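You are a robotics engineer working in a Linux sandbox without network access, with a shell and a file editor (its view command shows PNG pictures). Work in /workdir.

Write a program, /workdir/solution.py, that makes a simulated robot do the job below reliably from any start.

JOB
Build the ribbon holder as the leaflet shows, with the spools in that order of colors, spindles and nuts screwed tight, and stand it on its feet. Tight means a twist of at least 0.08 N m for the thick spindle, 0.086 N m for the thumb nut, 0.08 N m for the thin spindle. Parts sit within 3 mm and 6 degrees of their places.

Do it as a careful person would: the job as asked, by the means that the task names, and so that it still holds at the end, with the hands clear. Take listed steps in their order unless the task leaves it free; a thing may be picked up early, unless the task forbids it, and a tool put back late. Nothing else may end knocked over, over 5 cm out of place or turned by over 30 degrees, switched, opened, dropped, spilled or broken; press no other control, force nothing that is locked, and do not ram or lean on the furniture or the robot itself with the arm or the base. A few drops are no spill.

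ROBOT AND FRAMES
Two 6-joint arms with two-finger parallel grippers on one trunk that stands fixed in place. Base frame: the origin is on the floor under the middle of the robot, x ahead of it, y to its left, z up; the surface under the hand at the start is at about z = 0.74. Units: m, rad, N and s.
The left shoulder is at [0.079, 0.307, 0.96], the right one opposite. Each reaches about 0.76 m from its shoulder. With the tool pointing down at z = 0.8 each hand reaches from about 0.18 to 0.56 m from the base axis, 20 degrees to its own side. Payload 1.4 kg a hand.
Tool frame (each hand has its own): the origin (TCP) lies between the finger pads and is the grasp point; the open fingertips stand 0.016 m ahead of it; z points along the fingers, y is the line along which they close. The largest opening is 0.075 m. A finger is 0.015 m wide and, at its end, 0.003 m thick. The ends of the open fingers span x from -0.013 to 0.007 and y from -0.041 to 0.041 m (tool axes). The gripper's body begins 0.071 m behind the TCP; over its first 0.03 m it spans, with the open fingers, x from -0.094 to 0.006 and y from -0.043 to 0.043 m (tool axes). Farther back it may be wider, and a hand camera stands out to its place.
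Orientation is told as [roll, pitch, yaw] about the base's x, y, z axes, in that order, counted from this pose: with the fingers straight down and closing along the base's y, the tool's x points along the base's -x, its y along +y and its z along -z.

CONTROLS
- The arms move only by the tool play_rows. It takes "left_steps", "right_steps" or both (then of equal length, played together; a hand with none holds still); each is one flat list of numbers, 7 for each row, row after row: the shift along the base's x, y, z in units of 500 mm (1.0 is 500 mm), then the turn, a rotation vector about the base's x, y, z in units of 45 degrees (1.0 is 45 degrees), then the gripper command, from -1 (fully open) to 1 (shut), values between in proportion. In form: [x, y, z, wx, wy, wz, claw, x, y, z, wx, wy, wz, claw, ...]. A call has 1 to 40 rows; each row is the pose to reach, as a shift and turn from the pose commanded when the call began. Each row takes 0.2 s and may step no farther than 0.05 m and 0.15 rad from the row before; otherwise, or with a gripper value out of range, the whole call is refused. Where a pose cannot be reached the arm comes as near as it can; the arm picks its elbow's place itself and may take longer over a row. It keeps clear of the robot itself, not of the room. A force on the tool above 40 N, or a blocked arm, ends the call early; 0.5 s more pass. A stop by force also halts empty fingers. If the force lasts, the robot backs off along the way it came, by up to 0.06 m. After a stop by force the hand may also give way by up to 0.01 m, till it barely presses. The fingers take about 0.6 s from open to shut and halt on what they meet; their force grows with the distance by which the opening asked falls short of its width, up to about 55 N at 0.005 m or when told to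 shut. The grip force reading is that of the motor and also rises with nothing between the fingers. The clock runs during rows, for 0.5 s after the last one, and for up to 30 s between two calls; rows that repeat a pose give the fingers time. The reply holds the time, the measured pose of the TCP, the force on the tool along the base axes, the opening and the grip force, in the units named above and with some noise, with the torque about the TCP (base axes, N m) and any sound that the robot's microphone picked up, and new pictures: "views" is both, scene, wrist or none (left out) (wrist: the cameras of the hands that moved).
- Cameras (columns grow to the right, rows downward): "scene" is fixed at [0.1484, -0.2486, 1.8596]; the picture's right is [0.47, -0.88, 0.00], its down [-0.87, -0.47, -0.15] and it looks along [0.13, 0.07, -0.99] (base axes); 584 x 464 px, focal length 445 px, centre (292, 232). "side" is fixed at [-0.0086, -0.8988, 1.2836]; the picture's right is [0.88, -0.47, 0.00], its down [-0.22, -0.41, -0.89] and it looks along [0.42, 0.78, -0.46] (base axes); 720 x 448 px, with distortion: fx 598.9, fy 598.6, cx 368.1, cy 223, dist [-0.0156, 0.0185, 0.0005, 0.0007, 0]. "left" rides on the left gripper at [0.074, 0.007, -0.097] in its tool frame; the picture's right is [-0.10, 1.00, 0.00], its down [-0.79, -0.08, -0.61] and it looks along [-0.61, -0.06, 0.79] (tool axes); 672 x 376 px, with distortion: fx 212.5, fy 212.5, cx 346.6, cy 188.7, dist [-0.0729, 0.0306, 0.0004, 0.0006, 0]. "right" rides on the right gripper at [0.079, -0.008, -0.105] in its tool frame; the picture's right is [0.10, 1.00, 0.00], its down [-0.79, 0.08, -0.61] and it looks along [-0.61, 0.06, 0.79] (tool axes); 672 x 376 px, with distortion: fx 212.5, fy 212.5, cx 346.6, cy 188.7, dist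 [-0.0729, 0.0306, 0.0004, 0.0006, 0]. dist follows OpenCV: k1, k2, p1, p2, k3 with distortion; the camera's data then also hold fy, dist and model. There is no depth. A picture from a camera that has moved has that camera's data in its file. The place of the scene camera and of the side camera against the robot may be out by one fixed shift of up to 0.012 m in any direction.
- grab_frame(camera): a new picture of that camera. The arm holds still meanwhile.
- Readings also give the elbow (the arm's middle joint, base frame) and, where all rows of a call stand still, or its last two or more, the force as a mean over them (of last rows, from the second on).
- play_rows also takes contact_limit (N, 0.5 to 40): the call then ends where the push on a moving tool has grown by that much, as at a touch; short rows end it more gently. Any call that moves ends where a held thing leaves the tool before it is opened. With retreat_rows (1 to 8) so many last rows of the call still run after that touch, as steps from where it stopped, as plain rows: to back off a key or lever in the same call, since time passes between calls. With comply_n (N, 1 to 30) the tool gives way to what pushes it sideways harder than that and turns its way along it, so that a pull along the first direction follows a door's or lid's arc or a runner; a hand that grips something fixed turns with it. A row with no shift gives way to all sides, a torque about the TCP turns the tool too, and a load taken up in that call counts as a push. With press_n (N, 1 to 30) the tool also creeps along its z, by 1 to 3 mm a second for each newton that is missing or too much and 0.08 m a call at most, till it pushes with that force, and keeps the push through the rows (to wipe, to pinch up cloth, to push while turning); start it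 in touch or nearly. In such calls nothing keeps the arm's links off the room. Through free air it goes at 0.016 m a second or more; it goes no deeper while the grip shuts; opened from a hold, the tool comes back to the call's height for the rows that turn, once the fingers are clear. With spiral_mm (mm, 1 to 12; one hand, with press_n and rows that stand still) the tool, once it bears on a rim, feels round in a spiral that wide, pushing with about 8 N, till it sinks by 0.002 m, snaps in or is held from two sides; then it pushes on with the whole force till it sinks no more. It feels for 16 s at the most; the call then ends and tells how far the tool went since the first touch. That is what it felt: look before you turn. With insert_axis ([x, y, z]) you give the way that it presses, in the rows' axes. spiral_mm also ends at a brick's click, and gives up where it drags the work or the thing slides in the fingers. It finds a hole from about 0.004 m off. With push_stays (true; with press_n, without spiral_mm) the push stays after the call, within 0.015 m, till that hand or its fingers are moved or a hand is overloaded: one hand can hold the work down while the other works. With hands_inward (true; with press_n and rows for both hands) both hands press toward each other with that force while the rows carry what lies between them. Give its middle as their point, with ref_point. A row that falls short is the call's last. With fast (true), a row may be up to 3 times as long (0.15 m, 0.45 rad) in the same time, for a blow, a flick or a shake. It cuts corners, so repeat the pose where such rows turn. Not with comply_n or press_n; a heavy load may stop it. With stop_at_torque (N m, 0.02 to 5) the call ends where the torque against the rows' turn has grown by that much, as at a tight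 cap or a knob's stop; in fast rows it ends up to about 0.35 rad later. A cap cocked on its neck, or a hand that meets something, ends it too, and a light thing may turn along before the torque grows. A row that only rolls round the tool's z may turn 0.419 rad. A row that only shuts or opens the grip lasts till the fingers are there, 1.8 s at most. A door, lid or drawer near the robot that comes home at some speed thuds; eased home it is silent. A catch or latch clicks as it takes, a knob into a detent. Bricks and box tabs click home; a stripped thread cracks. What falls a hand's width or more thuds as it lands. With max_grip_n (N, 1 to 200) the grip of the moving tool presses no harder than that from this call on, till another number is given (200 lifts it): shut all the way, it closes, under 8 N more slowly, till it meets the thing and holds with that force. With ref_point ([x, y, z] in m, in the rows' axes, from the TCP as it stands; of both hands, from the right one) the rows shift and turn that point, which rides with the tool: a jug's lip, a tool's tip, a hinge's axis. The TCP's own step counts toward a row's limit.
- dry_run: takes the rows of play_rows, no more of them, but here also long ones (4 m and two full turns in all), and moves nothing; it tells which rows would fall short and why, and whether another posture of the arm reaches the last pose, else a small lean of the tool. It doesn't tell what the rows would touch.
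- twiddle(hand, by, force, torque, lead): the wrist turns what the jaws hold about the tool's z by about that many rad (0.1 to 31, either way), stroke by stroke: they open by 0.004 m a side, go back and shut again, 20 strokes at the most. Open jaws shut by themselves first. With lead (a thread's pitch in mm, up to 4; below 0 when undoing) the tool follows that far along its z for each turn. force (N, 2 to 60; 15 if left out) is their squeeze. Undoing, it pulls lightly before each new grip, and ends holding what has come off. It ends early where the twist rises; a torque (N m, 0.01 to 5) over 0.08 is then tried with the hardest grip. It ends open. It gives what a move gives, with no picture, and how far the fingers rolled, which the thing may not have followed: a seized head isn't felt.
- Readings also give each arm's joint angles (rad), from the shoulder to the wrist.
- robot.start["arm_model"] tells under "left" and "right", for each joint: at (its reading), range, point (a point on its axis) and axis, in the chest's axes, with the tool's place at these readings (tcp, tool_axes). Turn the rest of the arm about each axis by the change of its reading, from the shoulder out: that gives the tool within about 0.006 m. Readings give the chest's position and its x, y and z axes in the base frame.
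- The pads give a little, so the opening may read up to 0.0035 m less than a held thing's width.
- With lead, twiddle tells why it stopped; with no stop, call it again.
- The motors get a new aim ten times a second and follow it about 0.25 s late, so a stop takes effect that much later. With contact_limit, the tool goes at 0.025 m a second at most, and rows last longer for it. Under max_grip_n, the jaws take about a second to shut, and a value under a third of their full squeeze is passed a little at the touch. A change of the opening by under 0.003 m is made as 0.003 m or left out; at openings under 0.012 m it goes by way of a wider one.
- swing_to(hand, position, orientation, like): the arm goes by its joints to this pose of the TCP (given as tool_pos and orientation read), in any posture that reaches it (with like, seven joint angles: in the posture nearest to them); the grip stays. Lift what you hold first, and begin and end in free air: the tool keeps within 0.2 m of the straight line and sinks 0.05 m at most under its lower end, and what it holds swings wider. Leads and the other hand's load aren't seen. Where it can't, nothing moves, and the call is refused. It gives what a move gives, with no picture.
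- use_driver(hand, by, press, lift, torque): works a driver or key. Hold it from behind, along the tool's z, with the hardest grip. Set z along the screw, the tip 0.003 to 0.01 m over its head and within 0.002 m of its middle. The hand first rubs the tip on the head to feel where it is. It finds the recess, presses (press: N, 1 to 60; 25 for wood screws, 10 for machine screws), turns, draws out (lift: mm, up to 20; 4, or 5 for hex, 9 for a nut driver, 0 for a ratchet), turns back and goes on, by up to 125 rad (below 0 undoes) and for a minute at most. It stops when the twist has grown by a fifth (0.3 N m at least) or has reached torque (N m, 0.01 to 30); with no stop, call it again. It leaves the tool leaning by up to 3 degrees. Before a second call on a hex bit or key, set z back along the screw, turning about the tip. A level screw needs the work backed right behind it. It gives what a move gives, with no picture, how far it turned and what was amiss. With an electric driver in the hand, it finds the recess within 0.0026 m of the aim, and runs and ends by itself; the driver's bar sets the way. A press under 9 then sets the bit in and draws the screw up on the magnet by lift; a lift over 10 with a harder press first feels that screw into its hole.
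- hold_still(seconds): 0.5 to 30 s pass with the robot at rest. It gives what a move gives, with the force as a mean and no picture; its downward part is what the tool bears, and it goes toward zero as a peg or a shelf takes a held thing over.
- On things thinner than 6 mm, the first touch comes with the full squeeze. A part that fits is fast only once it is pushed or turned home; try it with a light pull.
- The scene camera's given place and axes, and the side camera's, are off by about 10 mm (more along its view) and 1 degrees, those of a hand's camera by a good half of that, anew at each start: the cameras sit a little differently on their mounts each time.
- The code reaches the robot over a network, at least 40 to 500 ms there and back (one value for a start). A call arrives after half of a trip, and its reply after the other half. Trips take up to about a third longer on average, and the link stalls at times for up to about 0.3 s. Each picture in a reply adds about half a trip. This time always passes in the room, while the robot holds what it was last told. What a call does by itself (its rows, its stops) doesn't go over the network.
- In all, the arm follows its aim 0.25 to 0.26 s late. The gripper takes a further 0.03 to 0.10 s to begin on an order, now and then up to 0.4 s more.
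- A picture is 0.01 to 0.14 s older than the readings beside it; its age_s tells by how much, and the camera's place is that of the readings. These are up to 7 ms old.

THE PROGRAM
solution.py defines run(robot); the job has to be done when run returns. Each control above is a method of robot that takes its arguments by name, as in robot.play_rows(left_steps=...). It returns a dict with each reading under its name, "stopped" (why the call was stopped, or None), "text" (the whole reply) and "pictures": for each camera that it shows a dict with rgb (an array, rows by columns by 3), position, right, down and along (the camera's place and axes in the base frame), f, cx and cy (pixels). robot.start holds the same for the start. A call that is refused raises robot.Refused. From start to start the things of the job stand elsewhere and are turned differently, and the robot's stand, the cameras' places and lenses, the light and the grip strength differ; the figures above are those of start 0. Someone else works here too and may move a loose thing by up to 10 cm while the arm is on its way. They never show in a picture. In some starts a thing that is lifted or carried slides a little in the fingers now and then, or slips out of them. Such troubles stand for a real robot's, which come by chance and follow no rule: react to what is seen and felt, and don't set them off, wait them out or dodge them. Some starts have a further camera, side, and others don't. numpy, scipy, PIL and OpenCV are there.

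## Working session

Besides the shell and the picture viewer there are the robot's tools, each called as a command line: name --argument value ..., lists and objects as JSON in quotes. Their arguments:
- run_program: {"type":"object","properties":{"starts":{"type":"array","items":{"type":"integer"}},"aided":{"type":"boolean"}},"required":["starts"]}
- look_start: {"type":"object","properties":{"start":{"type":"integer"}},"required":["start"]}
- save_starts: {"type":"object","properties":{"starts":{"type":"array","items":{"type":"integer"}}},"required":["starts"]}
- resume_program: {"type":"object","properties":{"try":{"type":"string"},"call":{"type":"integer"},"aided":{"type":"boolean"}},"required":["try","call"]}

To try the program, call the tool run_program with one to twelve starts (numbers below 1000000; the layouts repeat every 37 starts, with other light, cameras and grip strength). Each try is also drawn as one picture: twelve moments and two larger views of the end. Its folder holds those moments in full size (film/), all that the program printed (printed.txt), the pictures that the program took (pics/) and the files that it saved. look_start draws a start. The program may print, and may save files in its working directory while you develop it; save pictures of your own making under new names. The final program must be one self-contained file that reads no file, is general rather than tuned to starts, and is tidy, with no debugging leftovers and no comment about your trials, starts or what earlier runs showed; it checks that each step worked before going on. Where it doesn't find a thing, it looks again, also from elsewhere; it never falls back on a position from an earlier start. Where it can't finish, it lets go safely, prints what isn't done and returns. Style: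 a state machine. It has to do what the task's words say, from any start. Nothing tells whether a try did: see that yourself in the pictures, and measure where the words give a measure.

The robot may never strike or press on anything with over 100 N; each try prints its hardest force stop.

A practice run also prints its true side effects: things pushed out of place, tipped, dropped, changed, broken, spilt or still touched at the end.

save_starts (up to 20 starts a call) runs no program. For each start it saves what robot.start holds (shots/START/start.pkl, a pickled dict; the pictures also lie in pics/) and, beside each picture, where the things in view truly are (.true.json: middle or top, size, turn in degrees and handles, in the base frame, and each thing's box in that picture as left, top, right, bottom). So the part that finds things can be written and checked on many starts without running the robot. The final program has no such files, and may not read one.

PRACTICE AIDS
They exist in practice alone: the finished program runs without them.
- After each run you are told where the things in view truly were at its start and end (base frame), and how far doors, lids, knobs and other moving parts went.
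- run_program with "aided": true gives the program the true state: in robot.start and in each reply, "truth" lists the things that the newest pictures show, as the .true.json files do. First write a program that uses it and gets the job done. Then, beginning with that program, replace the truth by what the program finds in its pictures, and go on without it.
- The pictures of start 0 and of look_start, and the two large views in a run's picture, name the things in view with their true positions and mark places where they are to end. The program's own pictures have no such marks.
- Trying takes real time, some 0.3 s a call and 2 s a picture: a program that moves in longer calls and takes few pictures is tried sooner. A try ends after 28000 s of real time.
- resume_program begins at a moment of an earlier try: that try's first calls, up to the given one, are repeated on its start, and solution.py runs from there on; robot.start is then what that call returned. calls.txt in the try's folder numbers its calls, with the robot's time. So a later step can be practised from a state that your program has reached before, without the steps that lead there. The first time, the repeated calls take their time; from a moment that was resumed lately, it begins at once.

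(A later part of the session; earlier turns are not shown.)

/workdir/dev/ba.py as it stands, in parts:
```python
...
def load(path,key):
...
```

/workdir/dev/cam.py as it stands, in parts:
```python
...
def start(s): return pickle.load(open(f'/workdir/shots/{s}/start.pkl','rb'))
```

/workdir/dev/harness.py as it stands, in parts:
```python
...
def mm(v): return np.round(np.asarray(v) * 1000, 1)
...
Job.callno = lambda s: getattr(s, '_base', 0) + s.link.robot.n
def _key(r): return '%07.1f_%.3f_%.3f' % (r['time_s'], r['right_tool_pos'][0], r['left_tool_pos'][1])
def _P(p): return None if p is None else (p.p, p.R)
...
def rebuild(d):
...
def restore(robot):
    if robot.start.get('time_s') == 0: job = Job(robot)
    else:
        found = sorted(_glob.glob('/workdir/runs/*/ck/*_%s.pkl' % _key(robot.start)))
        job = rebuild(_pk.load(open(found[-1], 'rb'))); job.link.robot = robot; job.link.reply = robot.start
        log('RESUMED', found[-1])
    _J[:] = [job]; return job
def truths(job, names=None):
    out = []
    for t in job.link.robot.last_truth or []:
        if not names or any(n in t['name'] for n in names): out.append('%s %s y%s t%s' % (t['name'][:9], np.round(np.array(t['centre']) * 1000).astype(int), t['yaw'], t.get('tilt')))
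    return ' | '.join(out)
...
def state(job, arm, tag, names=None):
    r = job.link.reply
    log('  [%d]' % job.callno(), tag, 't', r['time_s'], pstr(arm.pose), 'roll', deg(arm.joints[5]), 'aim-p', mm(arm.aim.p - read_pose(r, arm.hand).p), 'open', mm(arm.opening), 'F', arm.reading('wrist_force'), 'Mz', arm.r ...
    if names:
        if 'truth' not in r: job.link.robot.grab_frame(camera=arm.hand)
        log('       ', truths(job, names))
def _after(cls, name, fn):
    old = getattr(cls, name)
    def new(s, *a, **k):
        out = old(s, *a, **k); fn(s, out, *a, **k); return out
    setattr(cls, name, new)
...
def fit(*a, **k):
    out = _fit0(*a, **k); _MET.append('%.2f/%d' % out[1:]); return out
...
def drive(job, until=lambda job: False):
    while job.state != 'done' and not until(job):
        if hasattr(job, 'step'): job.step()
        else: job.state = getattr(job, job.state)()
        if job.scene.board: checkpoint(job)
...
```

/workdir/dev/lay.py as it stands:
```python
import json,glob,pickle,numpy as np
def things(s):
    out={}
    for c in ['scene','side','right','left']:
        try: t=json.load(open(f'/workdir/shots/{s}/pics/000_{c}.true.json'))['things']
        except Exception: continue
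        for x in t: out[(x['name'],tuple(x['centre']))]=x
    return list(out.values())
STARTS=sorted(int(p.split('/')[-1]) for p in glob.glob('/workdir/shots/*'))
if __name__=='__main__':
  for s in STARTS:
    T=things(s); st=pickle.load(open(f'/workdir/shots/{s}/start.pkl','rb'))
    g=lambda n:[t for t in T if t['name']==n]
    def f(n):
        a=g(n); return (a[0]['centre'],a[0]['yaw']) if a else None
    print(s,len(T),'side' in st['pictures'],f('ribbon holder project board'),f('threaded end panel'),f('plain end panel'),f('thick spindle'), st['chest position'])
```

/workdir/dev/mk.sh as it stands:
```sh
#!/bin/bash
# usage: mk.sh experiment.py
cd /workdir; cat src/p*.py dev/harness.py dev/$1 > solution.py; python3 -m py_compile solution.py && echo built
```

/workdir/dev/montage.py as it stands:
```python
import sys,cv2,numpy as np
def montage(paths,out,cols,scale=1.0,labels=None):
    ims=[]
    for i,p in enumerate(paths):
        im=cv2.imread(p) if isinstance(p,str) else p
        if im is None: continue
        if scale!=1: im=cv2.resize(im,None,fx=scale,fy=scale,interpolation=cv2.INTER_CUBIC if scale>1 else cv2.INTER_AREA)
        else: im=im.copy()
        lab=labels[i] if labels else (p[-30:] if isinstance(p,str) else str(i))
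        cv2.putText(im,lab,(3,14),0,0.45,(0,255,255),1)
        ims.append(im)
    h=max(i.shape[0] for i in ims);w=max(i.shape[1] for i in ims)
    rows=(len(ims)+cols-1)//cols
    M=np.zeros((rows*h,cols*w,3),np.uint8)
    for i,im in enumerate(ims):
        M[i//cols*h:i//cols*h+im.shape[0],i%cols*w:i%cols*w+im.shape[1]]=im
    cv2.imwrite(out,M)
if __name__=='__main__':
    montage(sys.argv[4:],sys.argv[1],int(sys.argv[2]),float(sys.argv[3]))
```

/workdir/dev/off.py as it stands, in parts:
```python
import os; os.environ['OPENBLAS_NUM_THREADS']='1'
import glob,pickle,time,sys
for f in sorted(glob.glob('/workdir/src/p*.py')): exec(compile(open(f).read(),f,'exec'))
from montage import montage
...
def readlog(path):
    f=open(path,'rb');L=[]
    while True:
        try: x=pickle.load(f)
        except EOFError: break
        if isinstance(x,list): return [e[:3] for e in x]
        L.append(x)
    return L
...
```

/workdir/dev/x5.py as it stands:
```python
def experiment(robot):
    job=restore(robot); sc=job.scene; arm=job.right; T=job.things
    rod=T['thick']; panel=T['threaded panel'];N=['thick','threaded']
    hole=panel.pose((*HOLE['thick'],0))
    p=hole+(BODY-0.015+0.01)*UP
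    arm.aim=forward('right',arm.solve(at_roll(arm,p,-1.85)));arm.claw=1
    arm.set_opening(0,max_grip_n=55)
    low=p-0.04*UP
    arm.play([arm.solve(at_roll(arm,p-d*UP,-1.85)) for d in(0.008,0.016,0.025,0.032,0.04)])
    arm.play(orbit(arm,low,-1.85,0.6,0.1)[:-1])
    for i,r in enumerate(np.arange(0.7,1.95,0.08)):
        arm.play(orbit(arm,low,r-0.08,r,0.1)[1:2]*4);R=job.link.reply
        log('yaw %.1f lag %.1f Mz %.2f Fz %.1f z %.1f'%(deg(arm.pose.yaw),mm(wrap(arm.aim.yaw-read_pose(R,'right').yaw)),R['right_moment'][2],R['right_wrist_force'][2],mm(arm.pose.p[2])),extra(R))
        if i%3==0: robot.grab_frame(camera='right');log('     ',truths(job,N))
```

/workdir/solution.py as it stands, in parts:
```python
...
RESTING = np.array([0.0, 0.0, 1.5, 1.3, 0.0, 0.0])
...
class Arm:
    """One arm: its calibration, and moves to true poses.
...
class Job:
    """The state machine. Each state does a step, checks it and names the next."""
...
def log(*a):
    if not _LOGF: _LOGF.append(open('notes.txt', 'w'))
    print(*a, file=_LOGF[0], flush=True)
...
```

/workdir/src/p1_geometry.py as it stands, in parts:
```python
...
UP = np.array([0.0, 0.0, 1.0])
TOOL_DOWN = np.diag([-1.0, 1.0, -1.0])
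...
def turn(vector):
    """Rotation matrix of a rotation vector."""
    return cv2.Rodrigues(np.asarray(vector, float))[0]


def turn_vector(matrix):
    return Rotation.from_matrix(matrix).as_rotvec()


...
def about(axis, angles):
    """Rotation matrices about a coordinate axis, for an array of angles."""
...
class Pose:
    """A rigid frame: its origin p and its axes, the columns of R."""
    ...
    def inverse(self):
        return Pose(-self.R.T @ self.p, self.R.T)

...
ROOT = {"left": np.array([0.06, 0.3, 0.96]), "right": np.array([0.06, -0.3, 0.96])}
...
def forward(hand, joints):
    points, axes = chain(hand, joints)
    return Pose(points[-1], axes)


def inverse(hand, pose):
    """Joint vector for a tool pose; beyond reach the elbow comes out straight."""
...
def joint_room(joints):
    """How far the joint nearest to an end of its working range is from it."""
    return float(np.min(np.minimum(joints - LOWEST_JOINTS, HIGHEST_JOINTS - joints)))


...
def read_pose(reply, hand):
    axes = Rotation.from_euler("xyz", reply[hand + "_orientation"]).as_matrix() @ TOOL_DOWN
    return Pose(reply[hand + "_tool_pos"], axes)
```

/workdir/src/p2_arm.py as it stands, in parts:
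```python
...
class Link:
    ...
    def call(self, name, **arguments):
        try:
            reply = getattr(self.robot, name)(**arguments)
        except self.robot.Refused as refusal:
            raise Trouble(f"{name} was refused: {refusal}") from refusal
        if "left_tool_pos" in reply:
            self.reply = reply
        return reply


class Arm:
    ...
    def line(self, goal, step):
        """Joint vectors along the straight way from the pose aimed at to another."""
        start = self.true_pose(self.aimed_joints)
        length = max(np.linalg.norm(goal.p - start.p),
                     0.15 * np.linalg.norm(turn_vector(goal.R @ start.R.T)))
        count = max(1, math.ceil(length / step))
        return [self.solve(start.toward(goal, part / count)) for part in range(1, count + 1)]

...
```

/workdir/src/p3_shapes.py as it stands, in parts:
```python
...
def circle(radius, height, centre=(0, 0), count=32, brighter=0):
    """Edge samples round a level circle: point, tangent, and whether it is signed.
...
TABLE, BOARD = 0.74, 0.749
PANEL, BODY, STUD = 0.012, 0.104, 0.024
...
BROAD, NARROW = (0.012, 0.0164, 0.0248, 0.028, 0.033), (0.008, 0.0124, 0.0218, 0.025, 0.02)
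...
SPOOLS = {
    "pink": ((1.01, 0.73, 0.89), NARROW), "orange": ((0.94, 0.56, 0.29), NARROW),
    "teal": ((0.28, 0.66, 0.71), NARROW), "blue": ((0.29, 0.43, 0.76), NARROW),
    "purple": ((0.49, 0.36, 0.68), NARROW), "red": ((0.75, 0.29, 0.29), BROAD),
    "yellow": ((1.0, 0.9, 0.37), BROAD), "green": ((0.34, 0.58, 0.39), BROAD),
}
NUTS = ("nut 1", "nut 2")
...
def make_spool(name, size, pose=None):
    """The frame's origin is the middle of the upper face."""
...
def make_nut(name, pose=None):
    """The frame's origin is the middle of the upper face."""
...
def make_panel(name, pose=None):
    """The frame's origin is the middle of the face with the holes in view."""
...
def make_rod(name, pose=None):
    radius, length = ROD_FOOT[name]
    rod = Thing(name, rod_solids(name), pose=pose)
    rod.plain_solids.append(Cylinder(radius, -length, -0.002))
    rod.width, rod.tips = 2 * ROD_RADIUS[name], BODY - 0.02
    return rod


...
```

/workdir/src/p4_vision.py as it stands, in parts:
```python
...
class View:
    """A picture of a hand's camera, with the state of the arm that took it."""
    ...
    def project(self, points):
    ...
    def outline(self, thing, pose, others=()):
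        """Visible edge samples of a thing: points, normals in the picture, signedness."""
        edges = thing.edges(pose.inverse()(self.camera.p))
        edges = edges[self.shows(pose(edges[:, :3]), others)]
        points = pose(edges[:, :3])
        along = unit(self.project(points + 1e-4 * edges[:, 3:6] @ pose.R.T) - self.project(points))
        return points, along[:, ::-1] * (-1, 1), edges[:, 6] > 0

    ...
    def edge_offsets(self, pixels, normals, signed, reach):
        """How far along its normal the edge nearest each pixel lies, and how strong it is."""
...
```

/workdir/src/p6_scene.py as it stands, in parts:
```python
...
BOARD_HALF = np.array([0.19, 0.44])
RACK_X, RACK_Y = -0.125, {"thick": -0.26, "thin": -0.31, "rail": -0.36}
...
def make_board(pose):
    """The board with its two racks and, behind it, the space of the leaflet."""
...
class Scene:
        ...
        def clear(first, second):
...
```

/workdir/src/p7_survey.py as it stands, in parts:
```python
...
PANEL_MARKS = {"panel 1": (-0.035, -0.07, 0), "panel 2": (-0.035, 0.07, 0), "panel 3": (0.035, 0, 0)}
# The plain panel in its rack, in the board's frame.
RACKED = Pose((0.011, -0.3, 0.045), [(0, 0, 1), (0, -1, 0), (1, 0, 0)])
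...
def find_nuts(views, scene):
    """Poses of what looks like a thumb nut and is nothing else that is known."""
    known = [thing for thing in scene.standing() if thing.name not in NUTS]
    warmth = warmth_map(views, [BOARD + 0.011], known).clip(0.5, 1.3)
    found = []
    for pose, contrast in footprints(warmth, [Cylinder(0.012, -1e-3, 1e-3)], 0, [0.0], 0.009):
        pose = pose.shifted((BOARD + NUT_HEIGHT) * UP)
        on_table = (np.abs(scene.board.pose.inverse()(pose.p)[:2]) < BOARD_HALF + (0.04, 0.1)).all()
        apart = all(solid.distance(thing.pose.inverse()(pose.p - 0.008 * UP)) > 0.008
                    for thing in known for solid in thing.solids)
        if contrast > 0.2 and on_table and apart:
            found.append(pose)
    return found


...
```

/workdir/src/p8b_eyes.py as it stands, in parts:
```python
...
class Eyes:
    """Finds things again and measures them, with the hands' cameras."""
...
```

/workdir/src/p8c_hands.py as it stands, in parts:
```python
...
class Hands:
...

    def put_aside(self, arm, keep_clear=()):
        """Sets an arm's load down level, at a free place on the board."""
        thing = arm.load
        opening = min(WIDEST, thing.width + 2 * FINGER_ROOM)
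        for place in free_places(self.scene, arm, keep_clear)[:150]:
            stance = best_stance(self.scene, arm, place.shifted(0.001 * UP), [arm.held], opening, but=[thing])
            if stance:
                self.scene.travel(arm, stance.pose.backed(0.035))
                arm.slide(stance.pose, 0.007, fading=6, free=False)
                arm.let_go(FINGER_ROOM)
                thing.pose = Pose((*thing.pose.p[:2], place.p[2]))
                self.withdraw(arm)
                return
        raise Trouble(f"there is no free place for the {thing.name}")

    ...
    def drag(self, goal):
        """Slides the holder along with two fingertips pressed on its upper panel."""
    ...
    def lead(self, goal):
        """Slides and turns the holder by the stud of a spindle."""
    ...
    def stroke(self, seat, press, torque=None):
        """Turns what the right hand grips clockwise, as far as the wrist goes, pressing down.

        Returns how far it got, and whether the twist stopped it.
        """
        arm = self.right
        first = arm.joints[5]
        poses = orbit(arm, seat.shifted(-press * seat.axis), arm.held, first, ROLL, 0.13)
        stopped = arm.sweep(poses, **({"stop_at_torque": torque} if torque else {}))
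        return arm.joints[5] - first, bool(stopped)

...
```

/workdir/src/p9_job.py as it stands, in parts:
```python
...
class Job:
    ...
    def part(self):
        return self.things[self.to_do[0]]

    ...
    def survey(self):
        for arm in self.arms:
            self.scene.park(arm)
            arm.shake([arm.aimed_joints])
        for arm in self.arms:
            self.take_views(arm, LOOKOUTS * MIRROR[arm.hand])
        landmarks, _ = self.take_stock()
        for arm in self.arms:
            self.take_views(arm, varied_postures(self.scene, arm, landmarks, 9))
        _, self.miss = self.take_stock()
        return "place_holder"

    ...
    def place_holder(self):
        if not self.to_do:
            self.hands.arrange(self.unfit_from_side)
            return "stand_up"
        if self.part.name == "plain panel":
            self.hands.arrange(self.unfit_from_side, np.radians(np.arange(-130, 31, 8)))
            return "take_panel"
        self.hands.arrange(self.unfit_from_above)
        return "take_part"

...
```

```bash
cd /workdir/dev; cat > dry.py <<'E'
# kinematic dry run of the whole job on the true layouts
import os,sys; os.environ['OPENBLAS_NUM_THREADS']='1'
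import glob,pickle,time,traceback
for f in sorted(glob.glob('/workdir/src/p*.py')): exec(compile(open(f).read(),f,'exec'))
import lay
np.set_printoptions(suppress=True, linewidth=200, precision=3)
class Fake:
    class Refused(Exception): pass
    def __init__(s):
        s.cmd={h:forward(h,RESTING+(0.5*np.sign(ROOT[h][1]),0,0,0,0,0)) for h in ROOT};s.w={h:0.075 for h in ROOT};s.t=0;s.n=0;s.want=0;s.pics=0;s.strokes=0;s.worst=9
        s.start=s.reply();s.start['pictures']={}
        for h in ROOT:
            a=np.array([-0.61,0,0.79]);a/=np.linalg.norm(a);r=np.array([0,1.,0]);c=s.cmd[h]@Pose((0.083,-0.005,-0.1),np.column_stack([r,np.cross(a,r),a]))
            s.start['pictures'][h]=dict(position=c.p,right=c.R[:,0],down=c.R[:,1],along=c.R[:,2])
    def reply(s,stopped=None):
        r=dict(stopped=stopped,text='',time_s=s.t)
        for h,p in s.cmd.items(): r.update({h+'_tool_pos':p.p,h+'_orientation':Rotation.from_matrix(p.R@TOOL_DOWN.T).as_euler('xyz'),h+'_gripper_width':s.w[h],h+'_wrist_force':np.zeros(3),h+'_moment':np.zeros(3)})
        return r
    def play_rows(s,fast=False,**k):
        stopped=None
        for h in ROOT:
            if h+'_steps' in k:
                rows=np.reshape(k[h+'_steps'],(-1,7));b=p=s.cmd[h]
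                if len(rows)>40: raise RuntimeError('too many rows %d'%len(rows))
                if 'stop_at_torque' in k:
                    s.strokes+=1
                    if s.strokes>2: rows=rows[:5];stopped='the twist grew'
                for r in rows:
                    q=Pose(b.p+r[:3]*0.5,turn(r[3:6]*np.pi/4)@b.R);m=3 if fast else 1
                    d=np.linalg.norm(q.p-p.p),np.linalg.norm(turn_vector(q.R@p.R.T))
                    if d[0]>0.05*m or d[1]>0.15*m: raise RuntimeError('row too long %s'%(d,))
                    s.worst=min(s.worst,joint_room(inverse(h,q)));p=q
                s.cmd[h]=p;s.w[h]=s.want if r[6]>0.99 else (1-r[6])/2*0.075;s.t+=0.2*len(rows)+0.8
        s.n+=1;s.pics+='views' in k
        return s.reply(stopped)
_g=Arm.grip
def grip(s,t,f): s.link.robot.want=t.width;_g(s,t,f)
Arm.grip=grip;Arm.look=lambda s:None
Eyes.locate=lambda s,t,v:True;Eyes.gauge=lambda *a:None;Eyes.height_over=lambda *a:0.0
exec(open('/workdir/dev/dry_more.py').read())
EV=[]
def note(cls,name,fn):
    old=getattr(cls,name)
    def new(s,*a,**k): o=old(s,*a,**k);EV.append(fn(s,*a));return o
    setattr(cls,name,new)
note(Hands,'put_aside',lambda s,a,*k:a.hand[0].upper())
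note(Hands,'drag',lambda s,g:'drag(%.2f,%.2f)'%tuple(g.p[:2]));note(Hands,'lead',lambda s,g:'lead(%.2f,%.2f,%d)'%(*g.p[:2],np.degrees(g.yaw)))
def one(st):
    T=lay.things(st);g=lambda n:[t for t in T if t['name']==n];b=g('ribbon holder project board')[0];rob=Fake();job=Job(rob);rng=np.random.default_rng(st)
    for a in job.arms: a.errors=np.zeros((3,6));a.errors[0]=rng.normal(0,0.02,6)
    B=Pose((*b['centre'][:2],BOARD),about(2,np.radians(b['yaw']+90)));job.scene.board=make_board(B)
    th=[make_panel(HOLDER,B@Pose((-0.015,0,PANEL))),make_panel('plain panel',B@RACKED)]+[make_rod(n,B@Pose((RACK_X,y,0.012))) for n,y in RACK_Y.items()]
    def pose(t,h):
        c=np.array(t['centre']);loc=B.inverse()(c);k=np.argmin(BOARD_HALF-abs(loc[:2]));out=np.eye(3)[k]*np.sign(loc[k])
        R=turn(np.cross(UP,B.R@out)*np.radians(min(t.get('tilt',0),45)));return Pose(c+R[:,2]*h/2,R)
    for kind,size in(('broad ribbon spool',BROAD),('narrow ribbon spool',NARROW)):
        names=[n for n in SPOOLS if SPOOLS[n][1] is size];rng.shuffle(names)
        th+=[make_spool(n,size,pose(t,size[4])) for n,t in zip(names,g(kind))]
    th+=[make_nut(n,pose(t,0.016)) for n,t in zip(NUTS,g('thumb nut'))]
    job.things.update({t.name:t for t in th});job.to_do=[n for n in ORDER if n in job.things];job.state='place_holder';EV.clear();t0=time.process_time();err=''
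    try:
        while job.state not in('done',STOP):
            if job.state=='take_part': rob.strokes=0
            job.state=getattr(job,job.state)()
    except Exception as e:
        err='FAIL %s %s %r'%(job.state,job.to_do[:1],e)
        if V: traceback.print_exc()
    print(st,'t %d calls %d pics %d cpu %d room %.2f'%(rob.t,rob.n,rob.pics,time.process_time()-t0,rob.worst),''.join(e if len(e)==1 else ' '+e+' ' for e in EV),err,flush=True)
    return job
STOP=os.environ.get('STOP','');V=len(sys.argv)==2
if __name__=='__main__':
    for st in [int(a) for a in sys.argv[1:]] or lay.STARTS: one(st)
E
touch dry_more.py; STOP=take_panel python3 dry.py 0
```

```text
0 t 819 calls 317 pics 45 cpu 19 room -0.00  drag(0.40,-0.19) LLRRLL lead(0.52,-0.08,-107)  
```

```bash
cd /workdir/dev; cat > y1.py <<'E'
_after(Job,'try_thread',lambda s,o: state(s,s.right,'pulled',['thread',s.part.name[:3]]))
_after(Job,'start_thread',lambda s,o: state(s,s.right,'started',['thread',s.part.name[:3]]))
def experiment(robot):
    job=restore(robot)
    drive(job,lambda j:j.to_do[0]=='pink')
E
./mk.sh y1.py
```

```text
built
```

resume_program --try "011_start0" --call 72 --aided true

```text
start 0: the program ran to its end; ended at 729 s after 163 calls; force stops 0; side effects: ribbon thick is still touched; picture: runs/021_start0/film.png
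truly, at the start (base frame, m): threaded end panel middle [0.416, -0.16, 0.755], turned -91.0 degrees; broad ribbon spool middle [0.468, -0.015, 0.765], turned -87.0 degrees; broad ribbon spool middle [0.299, -0.114, 0.765], turned -2.0 degrees; broad ribbon spool middle [0.43, 0.249, 0.765], turned 138.0 degrees; narrow ribbon spool middle [0.546, -0.08, 0.759], turned 7.0 degrees; narrow ribbon spool middle [0.244, 0.266, 0.758], turned 164.0 degrees; narrow ribbon spool middle [0.492, 0.067, 0.759], turned 159.0 degrees; narrow ribbon spool middle [0.556, 0.148, 0.759], turned 87.0 degrees; narrow ribbon spool middle [0.404, 0.118, 0.759], turned -105.0 degrees; cross rail middle [0.3, -0.518, 0.815], turned -91.0 degrees; plain end panel middle [0.431, -0.46, 0.794], turned -91.0 degrees; thick spindle middle [0.302, -0.418, 0.822], turned -91.0 degrees; thumb nut middle [0.548, -0.222, 0.757], turned 29.0 degrees; thin spindle middle [0.301, -0.468, 0.822], turned -91.0 degrees; thumb nut middle [0.495, -0.415, 0.757], turned 100.0 degrees; ribbon holder project board middle [0.431, -0.16, 0.752], turned -91.0 degrees
truly, at the end (base frame, m): threaded end panel middle [0.436, -0.221, 0.755], turned 108.0 degrees; broad ribbon spool middle [0.468, -0.015, 0.765], turned -87.0 degrees; broad ribbon spool middle [0.301, -0.055, 0.765], turned 63.0 degrees; broad ribbon spool middle [0.43, 0.249, 0.765], turned 138.0 degrees; narrow ribbon spool middle [0.547, -0.079, 0.759], turned 8.0 degrees; narrow ribbon spool middle [0.244, 0.266, 0.758], turned 164.0 degrees; narrow ribbon spool middle [0.492, 0.067, 0.759], turned 159.0 degrees; narrow ribbon spool middle [0.556, 0.148, 0.759], turned 87.0 degrees; narrow ribbon spool middle [0.404, 0.117, 0.759],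 turned -105.0 degrees; cross rail middle [0.3, -0.518, 0.815], turned -91.0 degrees; plain end panel middle [0.431, -0.46, 0.794], turned -91.0 degrees; thick spindle middle [0.416, -0.185, 0.82], turned -102.0 degrees; thumb nut middle [0.575, -0.265, 0.757], turned 140.0 degrees; thin spindle middle [0.301, -0.468, 0.822], turned -91.0 degrees; thumb nut middle [0.495, -0.415, 0.757], turned 100.0 degrees; ribbon holder project board middle [0.431, -0.16, 0.752], turned -91.0 degrees
EXC Trouble("the thick doesn't get tight")
```

```bash
cd /workdir/runs/021_start0; cut -c1-230 notes.txt | head -70
```

```text
RESUMED /workdir/runs/011_start0/ck/0072_place_holder_00227.3_0.329_0.443.pkl
=== call 72 time 227.3 cpu 0 NEXT take_part ['thick']
  [75] locate r thick True [ 291.8 -418.7  761.9] yaw -1.2 tilt [-0.1  0.2] 0.83/95 TRUE [ 302 -418  822] y-91.0 t0
  [78] grip r thick t 242.0 [ 289.3 -417.5  861.8] yaw 163.7 tilt [-0.2  0.2] roll -5.8 aim-p [-0.  -0.2  0.2] open 20.5 F [-0.1  0.  -0.4] Mz 0.02
=== call 79 time 244.1 cpu 1 NEXT start_thread ['thick']
  [81] gauge thick [-2.9 -0.4 97.6] axis [ 0.0223 -0.0014 -0.9998] 0.86/65 0.80/64
  [81] locate r threaded panel True [ 406.5 -161.4  761.5] yaw -1.1 tilt [-0.  -0.1] 0.58/158 TRUE [ 416 -160  755] y-91.0 t0
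  [82] settled [-0.4  1.1 -0.5] [0.2 0.5 0.2]
  [84] stroke 3.77 False t 268.8 [ 415.6 -199.7  866.4] yaw 84.0 tilt [1.9 0.3] roll 107.5 aim-p [-1.2 -1.3 -5.2] open 20.5 F [2.  1.  2.5] Mz 0.01
  [84] started t 268.8 [ 415.6 -199.7  866.4] yaw 84.0 tilt [1.9 0.3] roll 107.5 aim-p [-1.2 -1.3 -5.2] open 20.5 F [2.  1.  2.5] Mz 0.01
        threaded  [ 418 -160  755] y-92.0 t0 | thick spi [ 424 -200  828] y-171.0 t0 | thin spin [ 301 -468  822] y-91.0 t0
=== call 84 time 268.8 cpu 2 NEXT try_thread ['thick']
  [85] pulled t 271.7 [ 413.3 -201.8  869.2] yaw 84.1 tilt [1.6 1.8] roll 107.2 aim-p [2.6 2.2 5.5] open 20.5 F [-2.7  0.3 -2.9] Mz -0.01
        threaded  [ 412 -163  757] y-91.0 t1 | thick spi [ 421 -202  830] y-171.0 t1 | thin spin [ 301 -468  822] y-91.0 t0
=== call 85 time 271.7 cpu 2 NEXT tighten ['thick']
  [89] grip r thick t 279.4 [ 416.4 -203.2  862. ] yaw -46.8 tilt [0.1 0. ] roll -108.4 aim-p [-0.8 -0.6 -0.5] open 20.3 F [ 1.5  0.9 -0.3] Mz -0.04
  [90] stroke 3.77 False t 286.7 [ 415.2 -202.7  859. ] yaw 84.6 tilt [-0.8 -0.5] roll 107.8 aim-p [ -1.4   4.1 -22.8] open 20.5 F [ 1.1 -1.7 10.3] Mz 0.06
  [94] grip r thick t 294.6 [ 418.4 -204.6  863.7] yaw -46.7 tilt [-0.3 -0.2] roll -108.6 aim-p [-2.8  0.8 -2.3] open 20.7 F [1.2 1.3 0.6] Mz -0.06
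  [95] stroke 3.77 False t 301.9 [ 416.5 -196.8  860.4] yaw 85.4 tilt [ 0.6 -0.5] roll 107.2 aim-p [ -2.7  -1.9 -24.1] open 20.9 F [ 0.1 -1.  13.3] Mz 0.01
  [99] grip r thick t 309.7 [ 416.1 -203.4  860.7] yaw -46.7 tilt [-0.   0.2] roll -108.6 aim-p [-0.5 -0.4  0.8] open 20.5 F [ 1.2  0.7 -0.4] Mz -0.05
  [100] stroke 3.77 False t 317.1 [ 415.1 -199.7  858.2] yaw 85.0 tilt [-0.3 -0.2] roll 107.6 aim-p [ -1.2   1.1 -21.9] open 20.5 F [ 0.3 -0.9 11.9] Mz 0.05
  [104] grip r thick t 324.9 [ 416.6 -204.9  862.8] yaw -46.7 tilt [-0.4  0.1] roll -108.6 aim-p [-1.   1.1 -1.3] open 20.7 F [-0.4  0.3 -0.1] Mz 0.01
  [105] stroke 3.77 False t 332.2 [ 414.4 -197.   860. ] yaw 85.4 tilt [ 0.2 -0. ] roll 107.4 aim-p [ -0.5  -1.7 -23.6] open 20.9 F [-0.1 -0.5 11.7] Mz 0.04
  [109] grip r thick t 340.4 [ 417.8 -204.2  862. ] yaw -46.5 tilt [-0.1  0. ] roll -108.8 aim-p [-2.2  0.4 -0.5] open 20.7 F [2.2 1.5 0.6] Mz -0.01
  [110] stroke 3.78 False t 347.8 [ 415.8 -198.7  859.4] yaw 85.0 tilt [ 0.2 -0.5] roll 107.5 aim-p [ -2.   -0.  -23.1] open 20.9 F [ 0.3 -0.6 10.6] Mz 0.05
  [114] grip r thick t 355.7 [ 417.  -203.2  863. ] yaw -46.7 tilt [-0.   0.1] roll -108.6 aim-p [-1.4 -0.6 -1.5] open 20.5 F [1.  0.7 0.1] Mz 0.0
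  [115] stroke 3.77 False t 363.0 [ 415.5 -198.9  860. ] yaw 85.1 tilt [ 0.2 -0.4] roll 107.3 aim-p [ -1.7   0.2 -23.7] open 20.7 F [-1.8 -1.5 11.2] Mz 0.04
  [119] grip r thick t 370.8 [ 417.9 -203.7  863.6] yaw -46.5 tilt [ 0.  -0.2] roll -108.8 aim-p [-2.3 -0.1 -2.1] open 20.5 F [2.3 1.9 0.9] Mz -0.05
  [120] stroke 3.77 False t 378.2 [ 415.9 -196.2  860.7] yaw 85.3 tilt [ 0.9 -0.5] roll 107.2 aim-p [ -2.1  -2.5 -24.4] open 20.7 F [-0.2 -0.7 11.9] Mz 0.06
  [124] grip r thick t 386.0 [ 416.4 -202.6  862.5] yaw -46.5 tilt [-0.   0.1] roll -108.5 aim-p [-0.8 -1.2 -1. ] open 20.5 F [1.  0.4 0.9] Mz -0.05
  [125] stroke 3.76 False t 393.3 [ 415.6 -199.6  859.3] yaw 85.3 tilt [ 0.  -0.4] roll 107.2 aim-p [ -1.8   0.9 -23. ] open 20.7 F [-2.1 -1.5  9.5] Mz 0.06
  [129] grip r thick t 401.1 [ 418.1 -203.2  863.8] yaw -46.4 tilt [-0.1 -0.1] roll -108.8 aim-p [-2.5 -0.6 -2.3] open 20.5 F [2.8 1.6 1. ] Mz -0.04
  [130] stroke 3.74 False t 408.5 [ 415.2 -208.7  861.1] yaw 86.1 tilt [-1.7 -0.6] roll 105.6 aim-p [ -1.5  10.3 -24.9] open 20.7 F [ 0.1 -2.9 13.9] Mz 0.42
  [134] grip r thick t 416.3 [ 418.  -204.2  863.5] yaw -46.7 tilt [-0.4 -0. ] roll -108.6 aim-p [-2.4  0.4 -2. ] open 20.5 F [ 1.   0.4 -0.5] Mz -0.04
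  [135] stroke 3.76 False t 424.8 [ 410.7 -182.8  861.6] yaw 85.9 tilt [4.8 0.7] roll 107.0 aim-p [  3.5 -16.2 -24.8] open 20.5 F [-1.8  1.6  9.4] Mz 0.06
  [139] grip r thick t 432.6 [ 418.9 -202.7  863.8] yaw -46.6 tilt [ 0.1 -0.5] roll -108.6 aim-p [-3.4 -1.2 -2.4] open 20.3 F [1.3 0.1 0.1] Mz -0.01
  [140] stroke 3.75 False t 439.9 [ 414.4 -195.6  861.6] yaw 86.1 tilt [ 1.  -0.2] roll 106.5 aim-p [ -0.5  -3.2 -25.2] open 20.2 F [ 0.2  0.  11.3] Mz 0.23
  [144] grip r thick t 447.8 [ 416.3 -203.9  863.6] yaw -46.5 tilt [-0.2  0.3] roll -108.8 aim-p [-0.6  0.1 -2.1] open 20.3 F [0.9 0.7 1.2] Mz -0.01
  [145] stroke 3.75 False t 455.1 [ 407.3 -190.   862. ] yaw 86.6 tilt [3.  1.3] roll 106.0 aim-p [  7.   -8.8 -25.1] open 20.3 F [-1.9  0.3 11.6] Mz 0.24
  [149] grip r thick t 462.9 [ 419.1 -201.6  863.1] yaw -46.5 tilt [ 0.3 -0.4] roll -108.6 aim-p [-3.6 -2.3 -1.7] open 20.5 F [2.5 0.5 0.7] Mz -0.03
  [150] stroke 3.75 False t 470.2 [ 410.  -189.1  861.5] yaw 86.3 tilt [2.9 0.8] roll 106.4 aim-p [  4.2  -9.8 -24.8] open 20.5 F [-0.6  0.5 10.8] Mz 0.14
  [154] grip r thick t 478.1 [ 417.9 -203.1  863.2] yaw -46.5 tilt [ 0.2 -0.2] roll -108.8 aim-p [-2.3 -0.7 -1.7] open 20.5 F [1.9 3.4 0.9] Mz -0.1
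  [155] stroke 3.75 False t 485.5 [ 410.1 -187.4  861.1] yaw 86.6 tilt [3.6 0.8] roll 106.1 aim-p [  4.1 -11.5 -24.3] open 20.7 F [-3.8  0.5  9.3] Mz 0.23
  [159] grip r thick t 493.3 [ 417.1 -202.1  864. ] yaw -46.4 tilt [ 0.1 -0.1] roll -108.7 aim-p [-1.5 -1.7 -2.5] open 20.5 F [3.  2.  0.3] Mz -0.02
  [160] stroke 3.76 False t 500.6 [ 411.5 -194.4  861.6] yaw 85.7 tilt [1.6 0.3] roll 106.8 aim-p [  2.5  -4.3 -25. ] open 20.7 F [-2.   0.1  8.9] Mz 0.12
  [164] grip r thick t 508.4 [ 416.4 -203.2  863.7] yaw -46.5 tilt [0.  0.1] roll -108.7 aim-p [-0.8 -0.6 -2.2] open 20.5 F [1.9 1.7 0.7] Mz -0.04
  [165] stroke 3.76 False t 515.7 [ 407.7 -188.6  862.3] yaw 86.2 tilt [3.2 1.4] roll 106.5 aim-p [  6.7 -10.2 -25.4] open 20.5 F [-3.1  0.6  9.9] Mz 0.1
  [169] grip r thick t 523.5 [ 416.3 -202.3  863.7] yaw -46.8 tilt [0.  0.2] roll -108.3 aim-p [-0.7 -1.5 -2.2] open 20.5 F [-0.4 -0.4  0.6] Mz -0.02
  [170] stroke 3.74 False t 530.9 [ 406.5 -195.3  862.2] yaw 86.4 tilt [1.6 1.4] roll 106.0 aim-p [  7.8  -3.3 -25.4] open 20.5 F [-1.  -0.7 11.5] Mz 0.24
  [174] grip r thick t 538.5 [ 417.2 -202.9  864. ] yaw -46.5 tilt [0.1 0. ] roll -108.7 aim-p [-1.6 -0.9 -2.5] open 20.5 F [2.8 2.  0.2] Mz -0.03
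  [175] stroke 3.76 False t 546.0 [ 409.1 -187.5  862.2] yaw 85.9 tilt [3.4 1.4] roll 106.8 aim-p [  5.3 -11.4 -25.3] open 20.5 F [-0.9  0.5 11.5] Mz 0.06
  [179] grip r thick t 553.8 [ 417.1 -202.1  864.1] yaw -46.4 tilt [0.  0.2] roll -108.7 aim-p [-1.5 -1.7 -2.6] open 20.5 F [1.7 1.9 0.3] Mz -0.03
  [180] stroke 3.75 False t 561.1 [ 408.1 -188.2  862.3] yaw 86.6 tilt [3.2 1.3] roll 106.2 aim-p [  6.2 -10.7 -25.4] open 20.5 F [-1.9  1.  10.3] Mz 0.13
  [184] grip r thick t 568.9 [ 416.3 -202.6  863.9] yaw -46.4 tilt [0.  0.1] roll -108.7 aim-p [-0.7 -1.2 -2.4] open 20.3 F [1.4 2.3 1.2] Mz -0.05
  [185] stroke 3.75 False t 576.2 [ 409.  -192.4  862.1] yaw 86.2 tilt [1.9 1.2] roll 106.4 aim-p [  5.3  -6.3 -25.3] open 20.3 F [-2.   0.  10.6] Mz 0.22
  [189] grip r thick t 584.0 [ 417.3 -201.8  862.9] yaw -46.4 tilt [ 0.1 -0. ] roll -108.7 aim-p [-1.7 -2.  -1.4] open 20.5 F [2.2 1.5 0.5] Mz -0.02
  [190] stroke 3.76 False t 591.4 [ 409.2 -186.8  860.9] yaw 86.3 tilt [3.2 0.8] roll 106.7 aim-p [  5.  -12.1 -24.1] open 20.5 F [-1.8  1.4  9.8] Mz 0.14
  [194] grip r thick t 599.2 [ 418.1 -202.4  864.7] yaw -46.5 tilt [-0. -0.] roll -108.7 aim-p [-2.5 -1.4 -3.2] open 20.3 F [ 1.8  0.9 -0.1] Mz -0.06
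  [195] stroke 3.75 False t 606.5 [ 406.9 -186.4  862.6] yaw 86.8 tilt [3.8 1.3] roll 106.0 aim-p [  7.4 -12.5 -25.7] open 20.3 F [-0.3  1.7 10.9] Mz 0.2
  [199] grip r thick t 614.4 [ 418.1 -202.   864.4] yaw -46.5 tilt [ 0.1 -0.2] roll -108.6 aim-p [-2.5 -1.9 -2.9] open 20.3 F [2.1 1.4 0.7] Mz -0.06
  [200] stroke 3.76 False t 621.7 [ 413.6 -198.1  862.6] yaw 85.5 tilt [ 0.4 -0.1] roll 107.0 aim-p [  0.3  -0.6 -26.2] open 20.3 F [-1.2 -0.1  9.4] Mz 0.11
  [204] grip r thick t 629.6 [ 416.9 -205.2  864.8] yaw -46.5 tilt [-0.4 -0.2] roll -108.8 aim-p [-1.3  1.4 -3.4] open 20.3 F [ 0.6 -0.3  0.1] Mz 0.0
  [205] stroke 3.76 False t 636.9 [ 409.4 -187.4  863.1] yaw 86.3 tilt [3.5 0.9] roll 106.4 aim-p [  4.8 -11.5 -26.3] open 20.3 F [-3.   1.4  9.5] Mz 0.14
  [209] grip r thick t 644.7 [ 417.8 -201.4  865. ] yaw -46.7 tilt [ 0.2 -0. ] roll -108.4 aim-p [-2.2 -2.5 -3.5] open 20.5 F [ 1.1 -0.1  0.6] Mz 0.0
  [210] stroke 3.75 False t 652.0 [ 412.  -197.9  863.1] yaw 86.0 tilt [0.6 0.4] roll 106.4 aim-p [  2.   -0.8 -26.6] open 20.5 F [-1.5  0.  10.9] Mz 0.25
  [214] grip r thick t 659.8 [ 417.3 -202.9  864.9] yaw -46.7 tilt [-0.   0.1] roll -108.6 aim-p [-1.7 -0.9 -3.4] open 20.3 F [1.5 1.1 0.2] Mz -0.01
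  [215] stroke 3.76 False t 668.0 [ 409.2 -186.7  863.1] yaw 85.8 tilt [3.7 1.1] roll 107.0 aim-p [  5.1 -12.2 -26.3] open 20.3 F [-3.2  0.9  8.7] Mz 0.01
  [219] grip r thick t 675.9 [ 418.4 -203.   864.4] yaw -46.3 tilt [ 0.1 -0.2] roll -109.1 aim-p [-2.8 -0.8 -2.9] open 20.5 F [ 1.9  1.6 -1.2] Mz -0.04
  [220] stroke 3.76 False t 683.2 [ 408.4 -194.4  862.1] yaw 86.1 tilt [1.4 1.1] roll 106.5 aim-p [  5.8  -4.3 -25.4] open 20.3 F [-3.5 -0.2  6.9] Mz 0.09
  [224] grip r thick t 691.0 [ 417.9 -204.   864.7] yaw -46.5 tilt [-0.2  0.1] roll -108.8 aim-p [-2.3  0.2 -3.2] open 20.3 F [1.6 1.  1.1] Mz -0.03
```

```bash
cd /workdir/runs; grep -l stop_at_torque 01*/solution.py 02*/solution.py; for r in 015 016; do echo $r; sed -n '/^def experiment/,$p' ${r}_start0/solution.py; grep -i -n 'stop\|torque' ${r}_start0/notes.txt | cut -c1-330 | head -5; done; cat 021_start0/printed.txt | tail; cd /workdir/dev; python3 - <<'E'
from off import *
L=readlog('/workdir/runs/021_start0/log.pkl')
n,k,r=L[130-72];print({a:b for a,b in k.items() if 'steps' not in a});print(np.reshape(k['right_steps'],(-1,7))[[0,1,2,10,20,24,25,26,27,-1]]);print(r['text'][-700:])
E
```

```text
018_start0/solution.py
021_start0/solution.py
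015
def experiment(robot):
    job=restore(robot); sc=job.scene; arm=job.right;out=[]
    for P,yaw in(((0.42,-0.2,0.87),0.28),((0.46,-0.05,0.86),-0.6)):
        g=Pose(P,down(yaw));sc.travel(arm,g);arm.shake([arm.solve(g)]);q=arm.solve(g);log('posture',deg(q))
        S=list(np.arange(0.25,2.6,0.25))+list(np.arange(2.25,-2.6,-0.25))+list(np.arange(-2.25,1.6,0.25))+[1.5,1.5]
        rec=[]
        for s in S:
            arm.play([q+s*FRICTION]);rec.append(np.r_[s,arm.joints-q,arm.reading('joint angles')])
        job.link.call('hold_still',seconds=5);rec.append(np.r_[s,arm.joints-q,arm.reading('joint angles')])
        out.append(np.array(rec))
    _pk.dump(out,open('hy.pkl','wb'))
016
def experiment(robot):
    job=restore(robot); sc=job.scene; arm=job.right;out=[]
    g=Pose((0.46,-0.05,0.86),down(-0.6));sc.travel(arm,g);arm.shake([arm.solve(g)]);arm.shake([arm.solve(g)]);q=arm.solve(g)
    def raw(tag,rows,n=8,**k):
        log(tag)
        for i in range(n):
            R=rows(i)
            r=job.link.call('play_rows',right_steps=[float(x) for row in R for x in (*(np.array(row)/500),0,0,0,-1)],**k)
            log('  ',mm(arm.pose.p-g.p),mm(arm.joints-q),r['right_wrist_force'],r['right_moment'],r['time_s'])
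    raw('still',lambda i:[(0,0,0)]*2,4)
    for d in (0.02,0.2,0.6,1.5):
        raw('tiny %s'%d,lambda i:[(0,0,d*(-1)**i)]*3,6)
    raw('there and back',lambda i:[(0,0,1.5),(0,0,0),(0,0,0),(0,0,0)],6)
    sizes=np.linspace(2.5,0.8,10)
    log('shakes')
    for i in range(8):
        arm.play([q+FRICTION*a*(-1)**k for k,a in enumerate([1.2,*sizes])]+[q]*3);r=job.link.reply
        log('  ',mm(arm.pose.p-g.p),mm(arm.joints-q),r['right_wrist_force'],r['right_moment'],r['time_s'])
EXC Trouble("the thick doesn't get tight")
{'stop_at_torque': 0.1}
[[-0.0022  0.0027 -0.0602 -0.0093  0.0233 -0.0071  1.    ]
 [-0.0033  0.0028 -0.0604 -0.0036  0.0197 -0.1719  1.    ]
 [-0.0041  0.0022 -0.0605  0.0022  0.016  -0.338   1.    ]
 [-0.0086  0.0009 -0.0631  0.0477 -0.0136 -1.6659  1.    ]
 [-0.0023  0.0081 -0.0461  0.1702 -0.0622 -3.3103  1.    ]
 [ 0.0014  0.0083 -0.0463  0.2019 -0.0695 -3.9684  1.    ]
 [ 0.0023  0.008  -0.0462 -0.196   0.0663  3.8556  1.    ]
 [ 0.0033  0.0077 -0.0461 -0.1876  0.0621  3.6912  1.    ]
 [ 0.0041  0.0075 -0.046  -0.1792  0.058   3.5271  1.    ]
 [ 0.0046  0.0083 -0.0551 -0.1211  0.0595  2.8893  1.    ]]
left_wrist_force: [0.8, -0.1, -0.8]
left_moment: [0.01, 0.01, 0.01]
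left_gripper_width: 0.0751
left_grasp_force: 0.1
left_joint angles: [-0.49, 0.007, 0.0, 1.491, 1.302, 1.578, 0.002]
left_elbow: [0.079, 0.31, 1.224]
right_tool_pos: [0.4276, -0.2082, 0.8613]
right_orientation: [0.053, -0.049, -1.686]
right_wrist_force: [0.1, -2.9, 13.9]
right_moment: [-0.19, 0.6, 0.42]
right_gripper_width: 0.0207
right_grasp_force: 55.1
right_joint angles: [0.159, 0.408, 0.0, 1.806, 0.89, 1.632, 1.843]
right_elbow: [0.1831, -0.28, 1.202]
right joints allow a turn about the tool's z of: [0.0, -4.014]
chest position: [-0.0002, -0.0, 0.9598]
chest axes: [[1.0, 0.0, 0.0002], [0.0, 1.0, 0.0], [-0.0002, 0.0, 1.0]]
```

View /workdir/runs/021_start0/film.png

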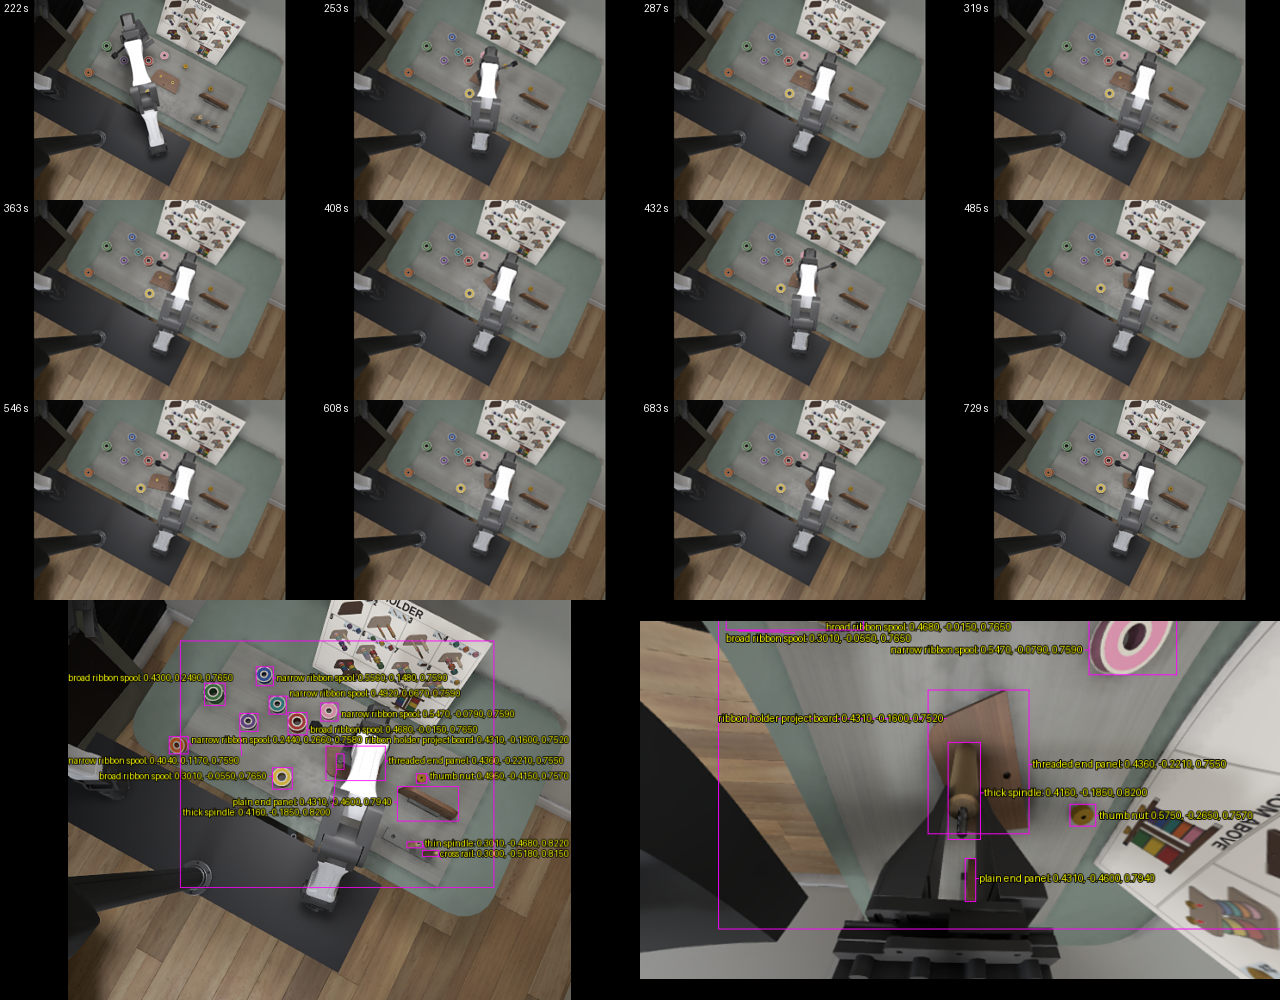

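```bash
cd /workdir/dev; cat > off.py <<'E'
import os; os.environ['OPENBLAS_NUM_THREADS']='1'
import glob,pickle,time,sys
for f in sorted(glob.glob('/workdir/src/p*.py')): exec(compile(open(f).read(),f,'exec'))
_h=open('/workdir/dev/harness.py').read();exec(_h[:_h.index('def truths(')])
from montage import montage
def readlog(path):
    f=open(path if path.endswith('pkl') else f'/workdir/runs/{path}/log.pkl','rb');L=[]
    while True:
        try: L.append(pickle.load(f))
        except (EOFError,pickle.UnpicklingError): return L
def base_of(run):
    l=open(f'/workdir/runs/{run}/notes.txt').readline().split()
    return (int(l[2]) if len(l)>2 else int(os.path.basename(l[1])[:4]),l[1]) if l and l[0]=='RESUMED' else (0,None)
_LOGS={}
def at(run,call,after=False):
    """job of the checkpoint before (or after) a call, and that call's view"""
    if run not in _LOGS: _LOGS.clear();_LOGS[run]=readlog(run)
    L=_LOGS[run];base,src=base_of(run);cks=([src] if src else [])+sorted(glob.glob(f'/workdir/runs/{run}/ck/*.pkl'))
    num=lambda c:int(os.path.basename(c)[:4]);before=[c for c in cks if num(c)<call]
    job=rebuild(pickle.load(open([c for c in cks if num(c)>=call][0] if after or not before else before[-1],'rb')))
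    for n,k,r in L[:call-base+1]:
        if 'left_tool_pos' in r: job.link.reply=r
    V=[View(a,r['pictures'][a.hand]) for a in job.arms if a.hand in(r.get('pictures') or {})]
    for v in V: v.truth=r.get('truth')
    return job,(V[-1] if V else None)
def draw(view,items,zoom=2,others=(),crop=None):
    im=cv2.resize((255*(view.rgb[...,::-1]/255.)**0.75).astype(np.uint8),None,fx=zoom,fy=zoom,interpolation=cv2.INTER_CUBIC);U=[]
    for th,pose in items:
        pts,n,s=view.outline(th,pose,[o for o in others if o is not th])
        if not len(pts): continue
        px=view.project(pts);off,st=view.edge_offsets(px,n,s,1.5)
        for u,o,w in zip(px,off,st):
            U.append(u);c=(0,255,0) if abs(o)<0.8 and w>4.9 else (255,120,0) if w<=4.9 else (0,0,255)
            cv2.circle(im,tuple(np.round(((u+0.5)*zoom-0.5)*16).astype(int)),16,c,-1,cv2.LINE_AA,4)
    if crop and U:
        c=((np.min(U,0)+np.max(U,0))/2*zoom).astype(int);im=np.pad(im,((crop,crop),(crop,crop),(0,0)))[c[1]+crop//2:c[1]+crop//2+crop,c[0]+crop//2:c[0]+crop//2+crop]
    return im
def plot(series,w=430,h=330):
    im=np.full((h,w,3),255,np.uint8);X=np.concatenate([s[0] for s in series]);Y=np.concatenate([s[1] for s in series])
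    f=lambda x,y:(int(30+(x-X.min())/np.ptp(X)*(w-40)),int(h-15-(y-Y.min())/np.ptp(Y)*(h-35)))
    for (x,y),c in zip(series,[(255,0,0),(0,0,255),(150,150,150),(0,160,0)]):
        P=[f(a,b) for a,b in zip(x,y)]
        for a,b in zip(P,P[1:]): cv2.line(im,a,b,c,1);cv2.circle(im,b,2,c,-1)
    cv2.putText(im,'x %.1f..%.1f y %.1f..%.1f'%(X.min(),X.max(),Y.min(),Y.max()),(40,14),0,0.45,(0,0,0),1);return im
E
cat > t.py <<'E'
from off import *
job,v=at('021_start0',81,True);a=job.right;rod=a.load;H=job.holder;H.pose=Pose((0.4065,-0.1614,0.7615),about(2,-0.0192))
rod.pose=a.pose@a.held
ims=[draw(v,[(H,H.pose),(rod,rod.pose)],3,[],600)]
job,v=at('021_start0',85,True);a=job.right;rod=a.load;H=job.holder;rod.pose=a.pose@a.held
p,met,c=fit(H,[v],H.pose,(0.01,0.01,0.01,0.1,0.1,0.1),[rod],reaches=(6,4,3,2,1.5));print(pstr if 0 else mm(p.p),mm(p.axis),met,c,mm((p.inverse()@rod.pose).p))
ims.append(draw(v,[(H,p),(rod,rod.pose)],3,[rod],600))
montage(ims,'/tmp/a.png',2)
E
python3 t.py
```

```text
[ 402.2 -165.1  764.3] [   4.2   -6.9 1000. ] 0.9425287356321839 87 [  8.5 -36.5   7.5]
```

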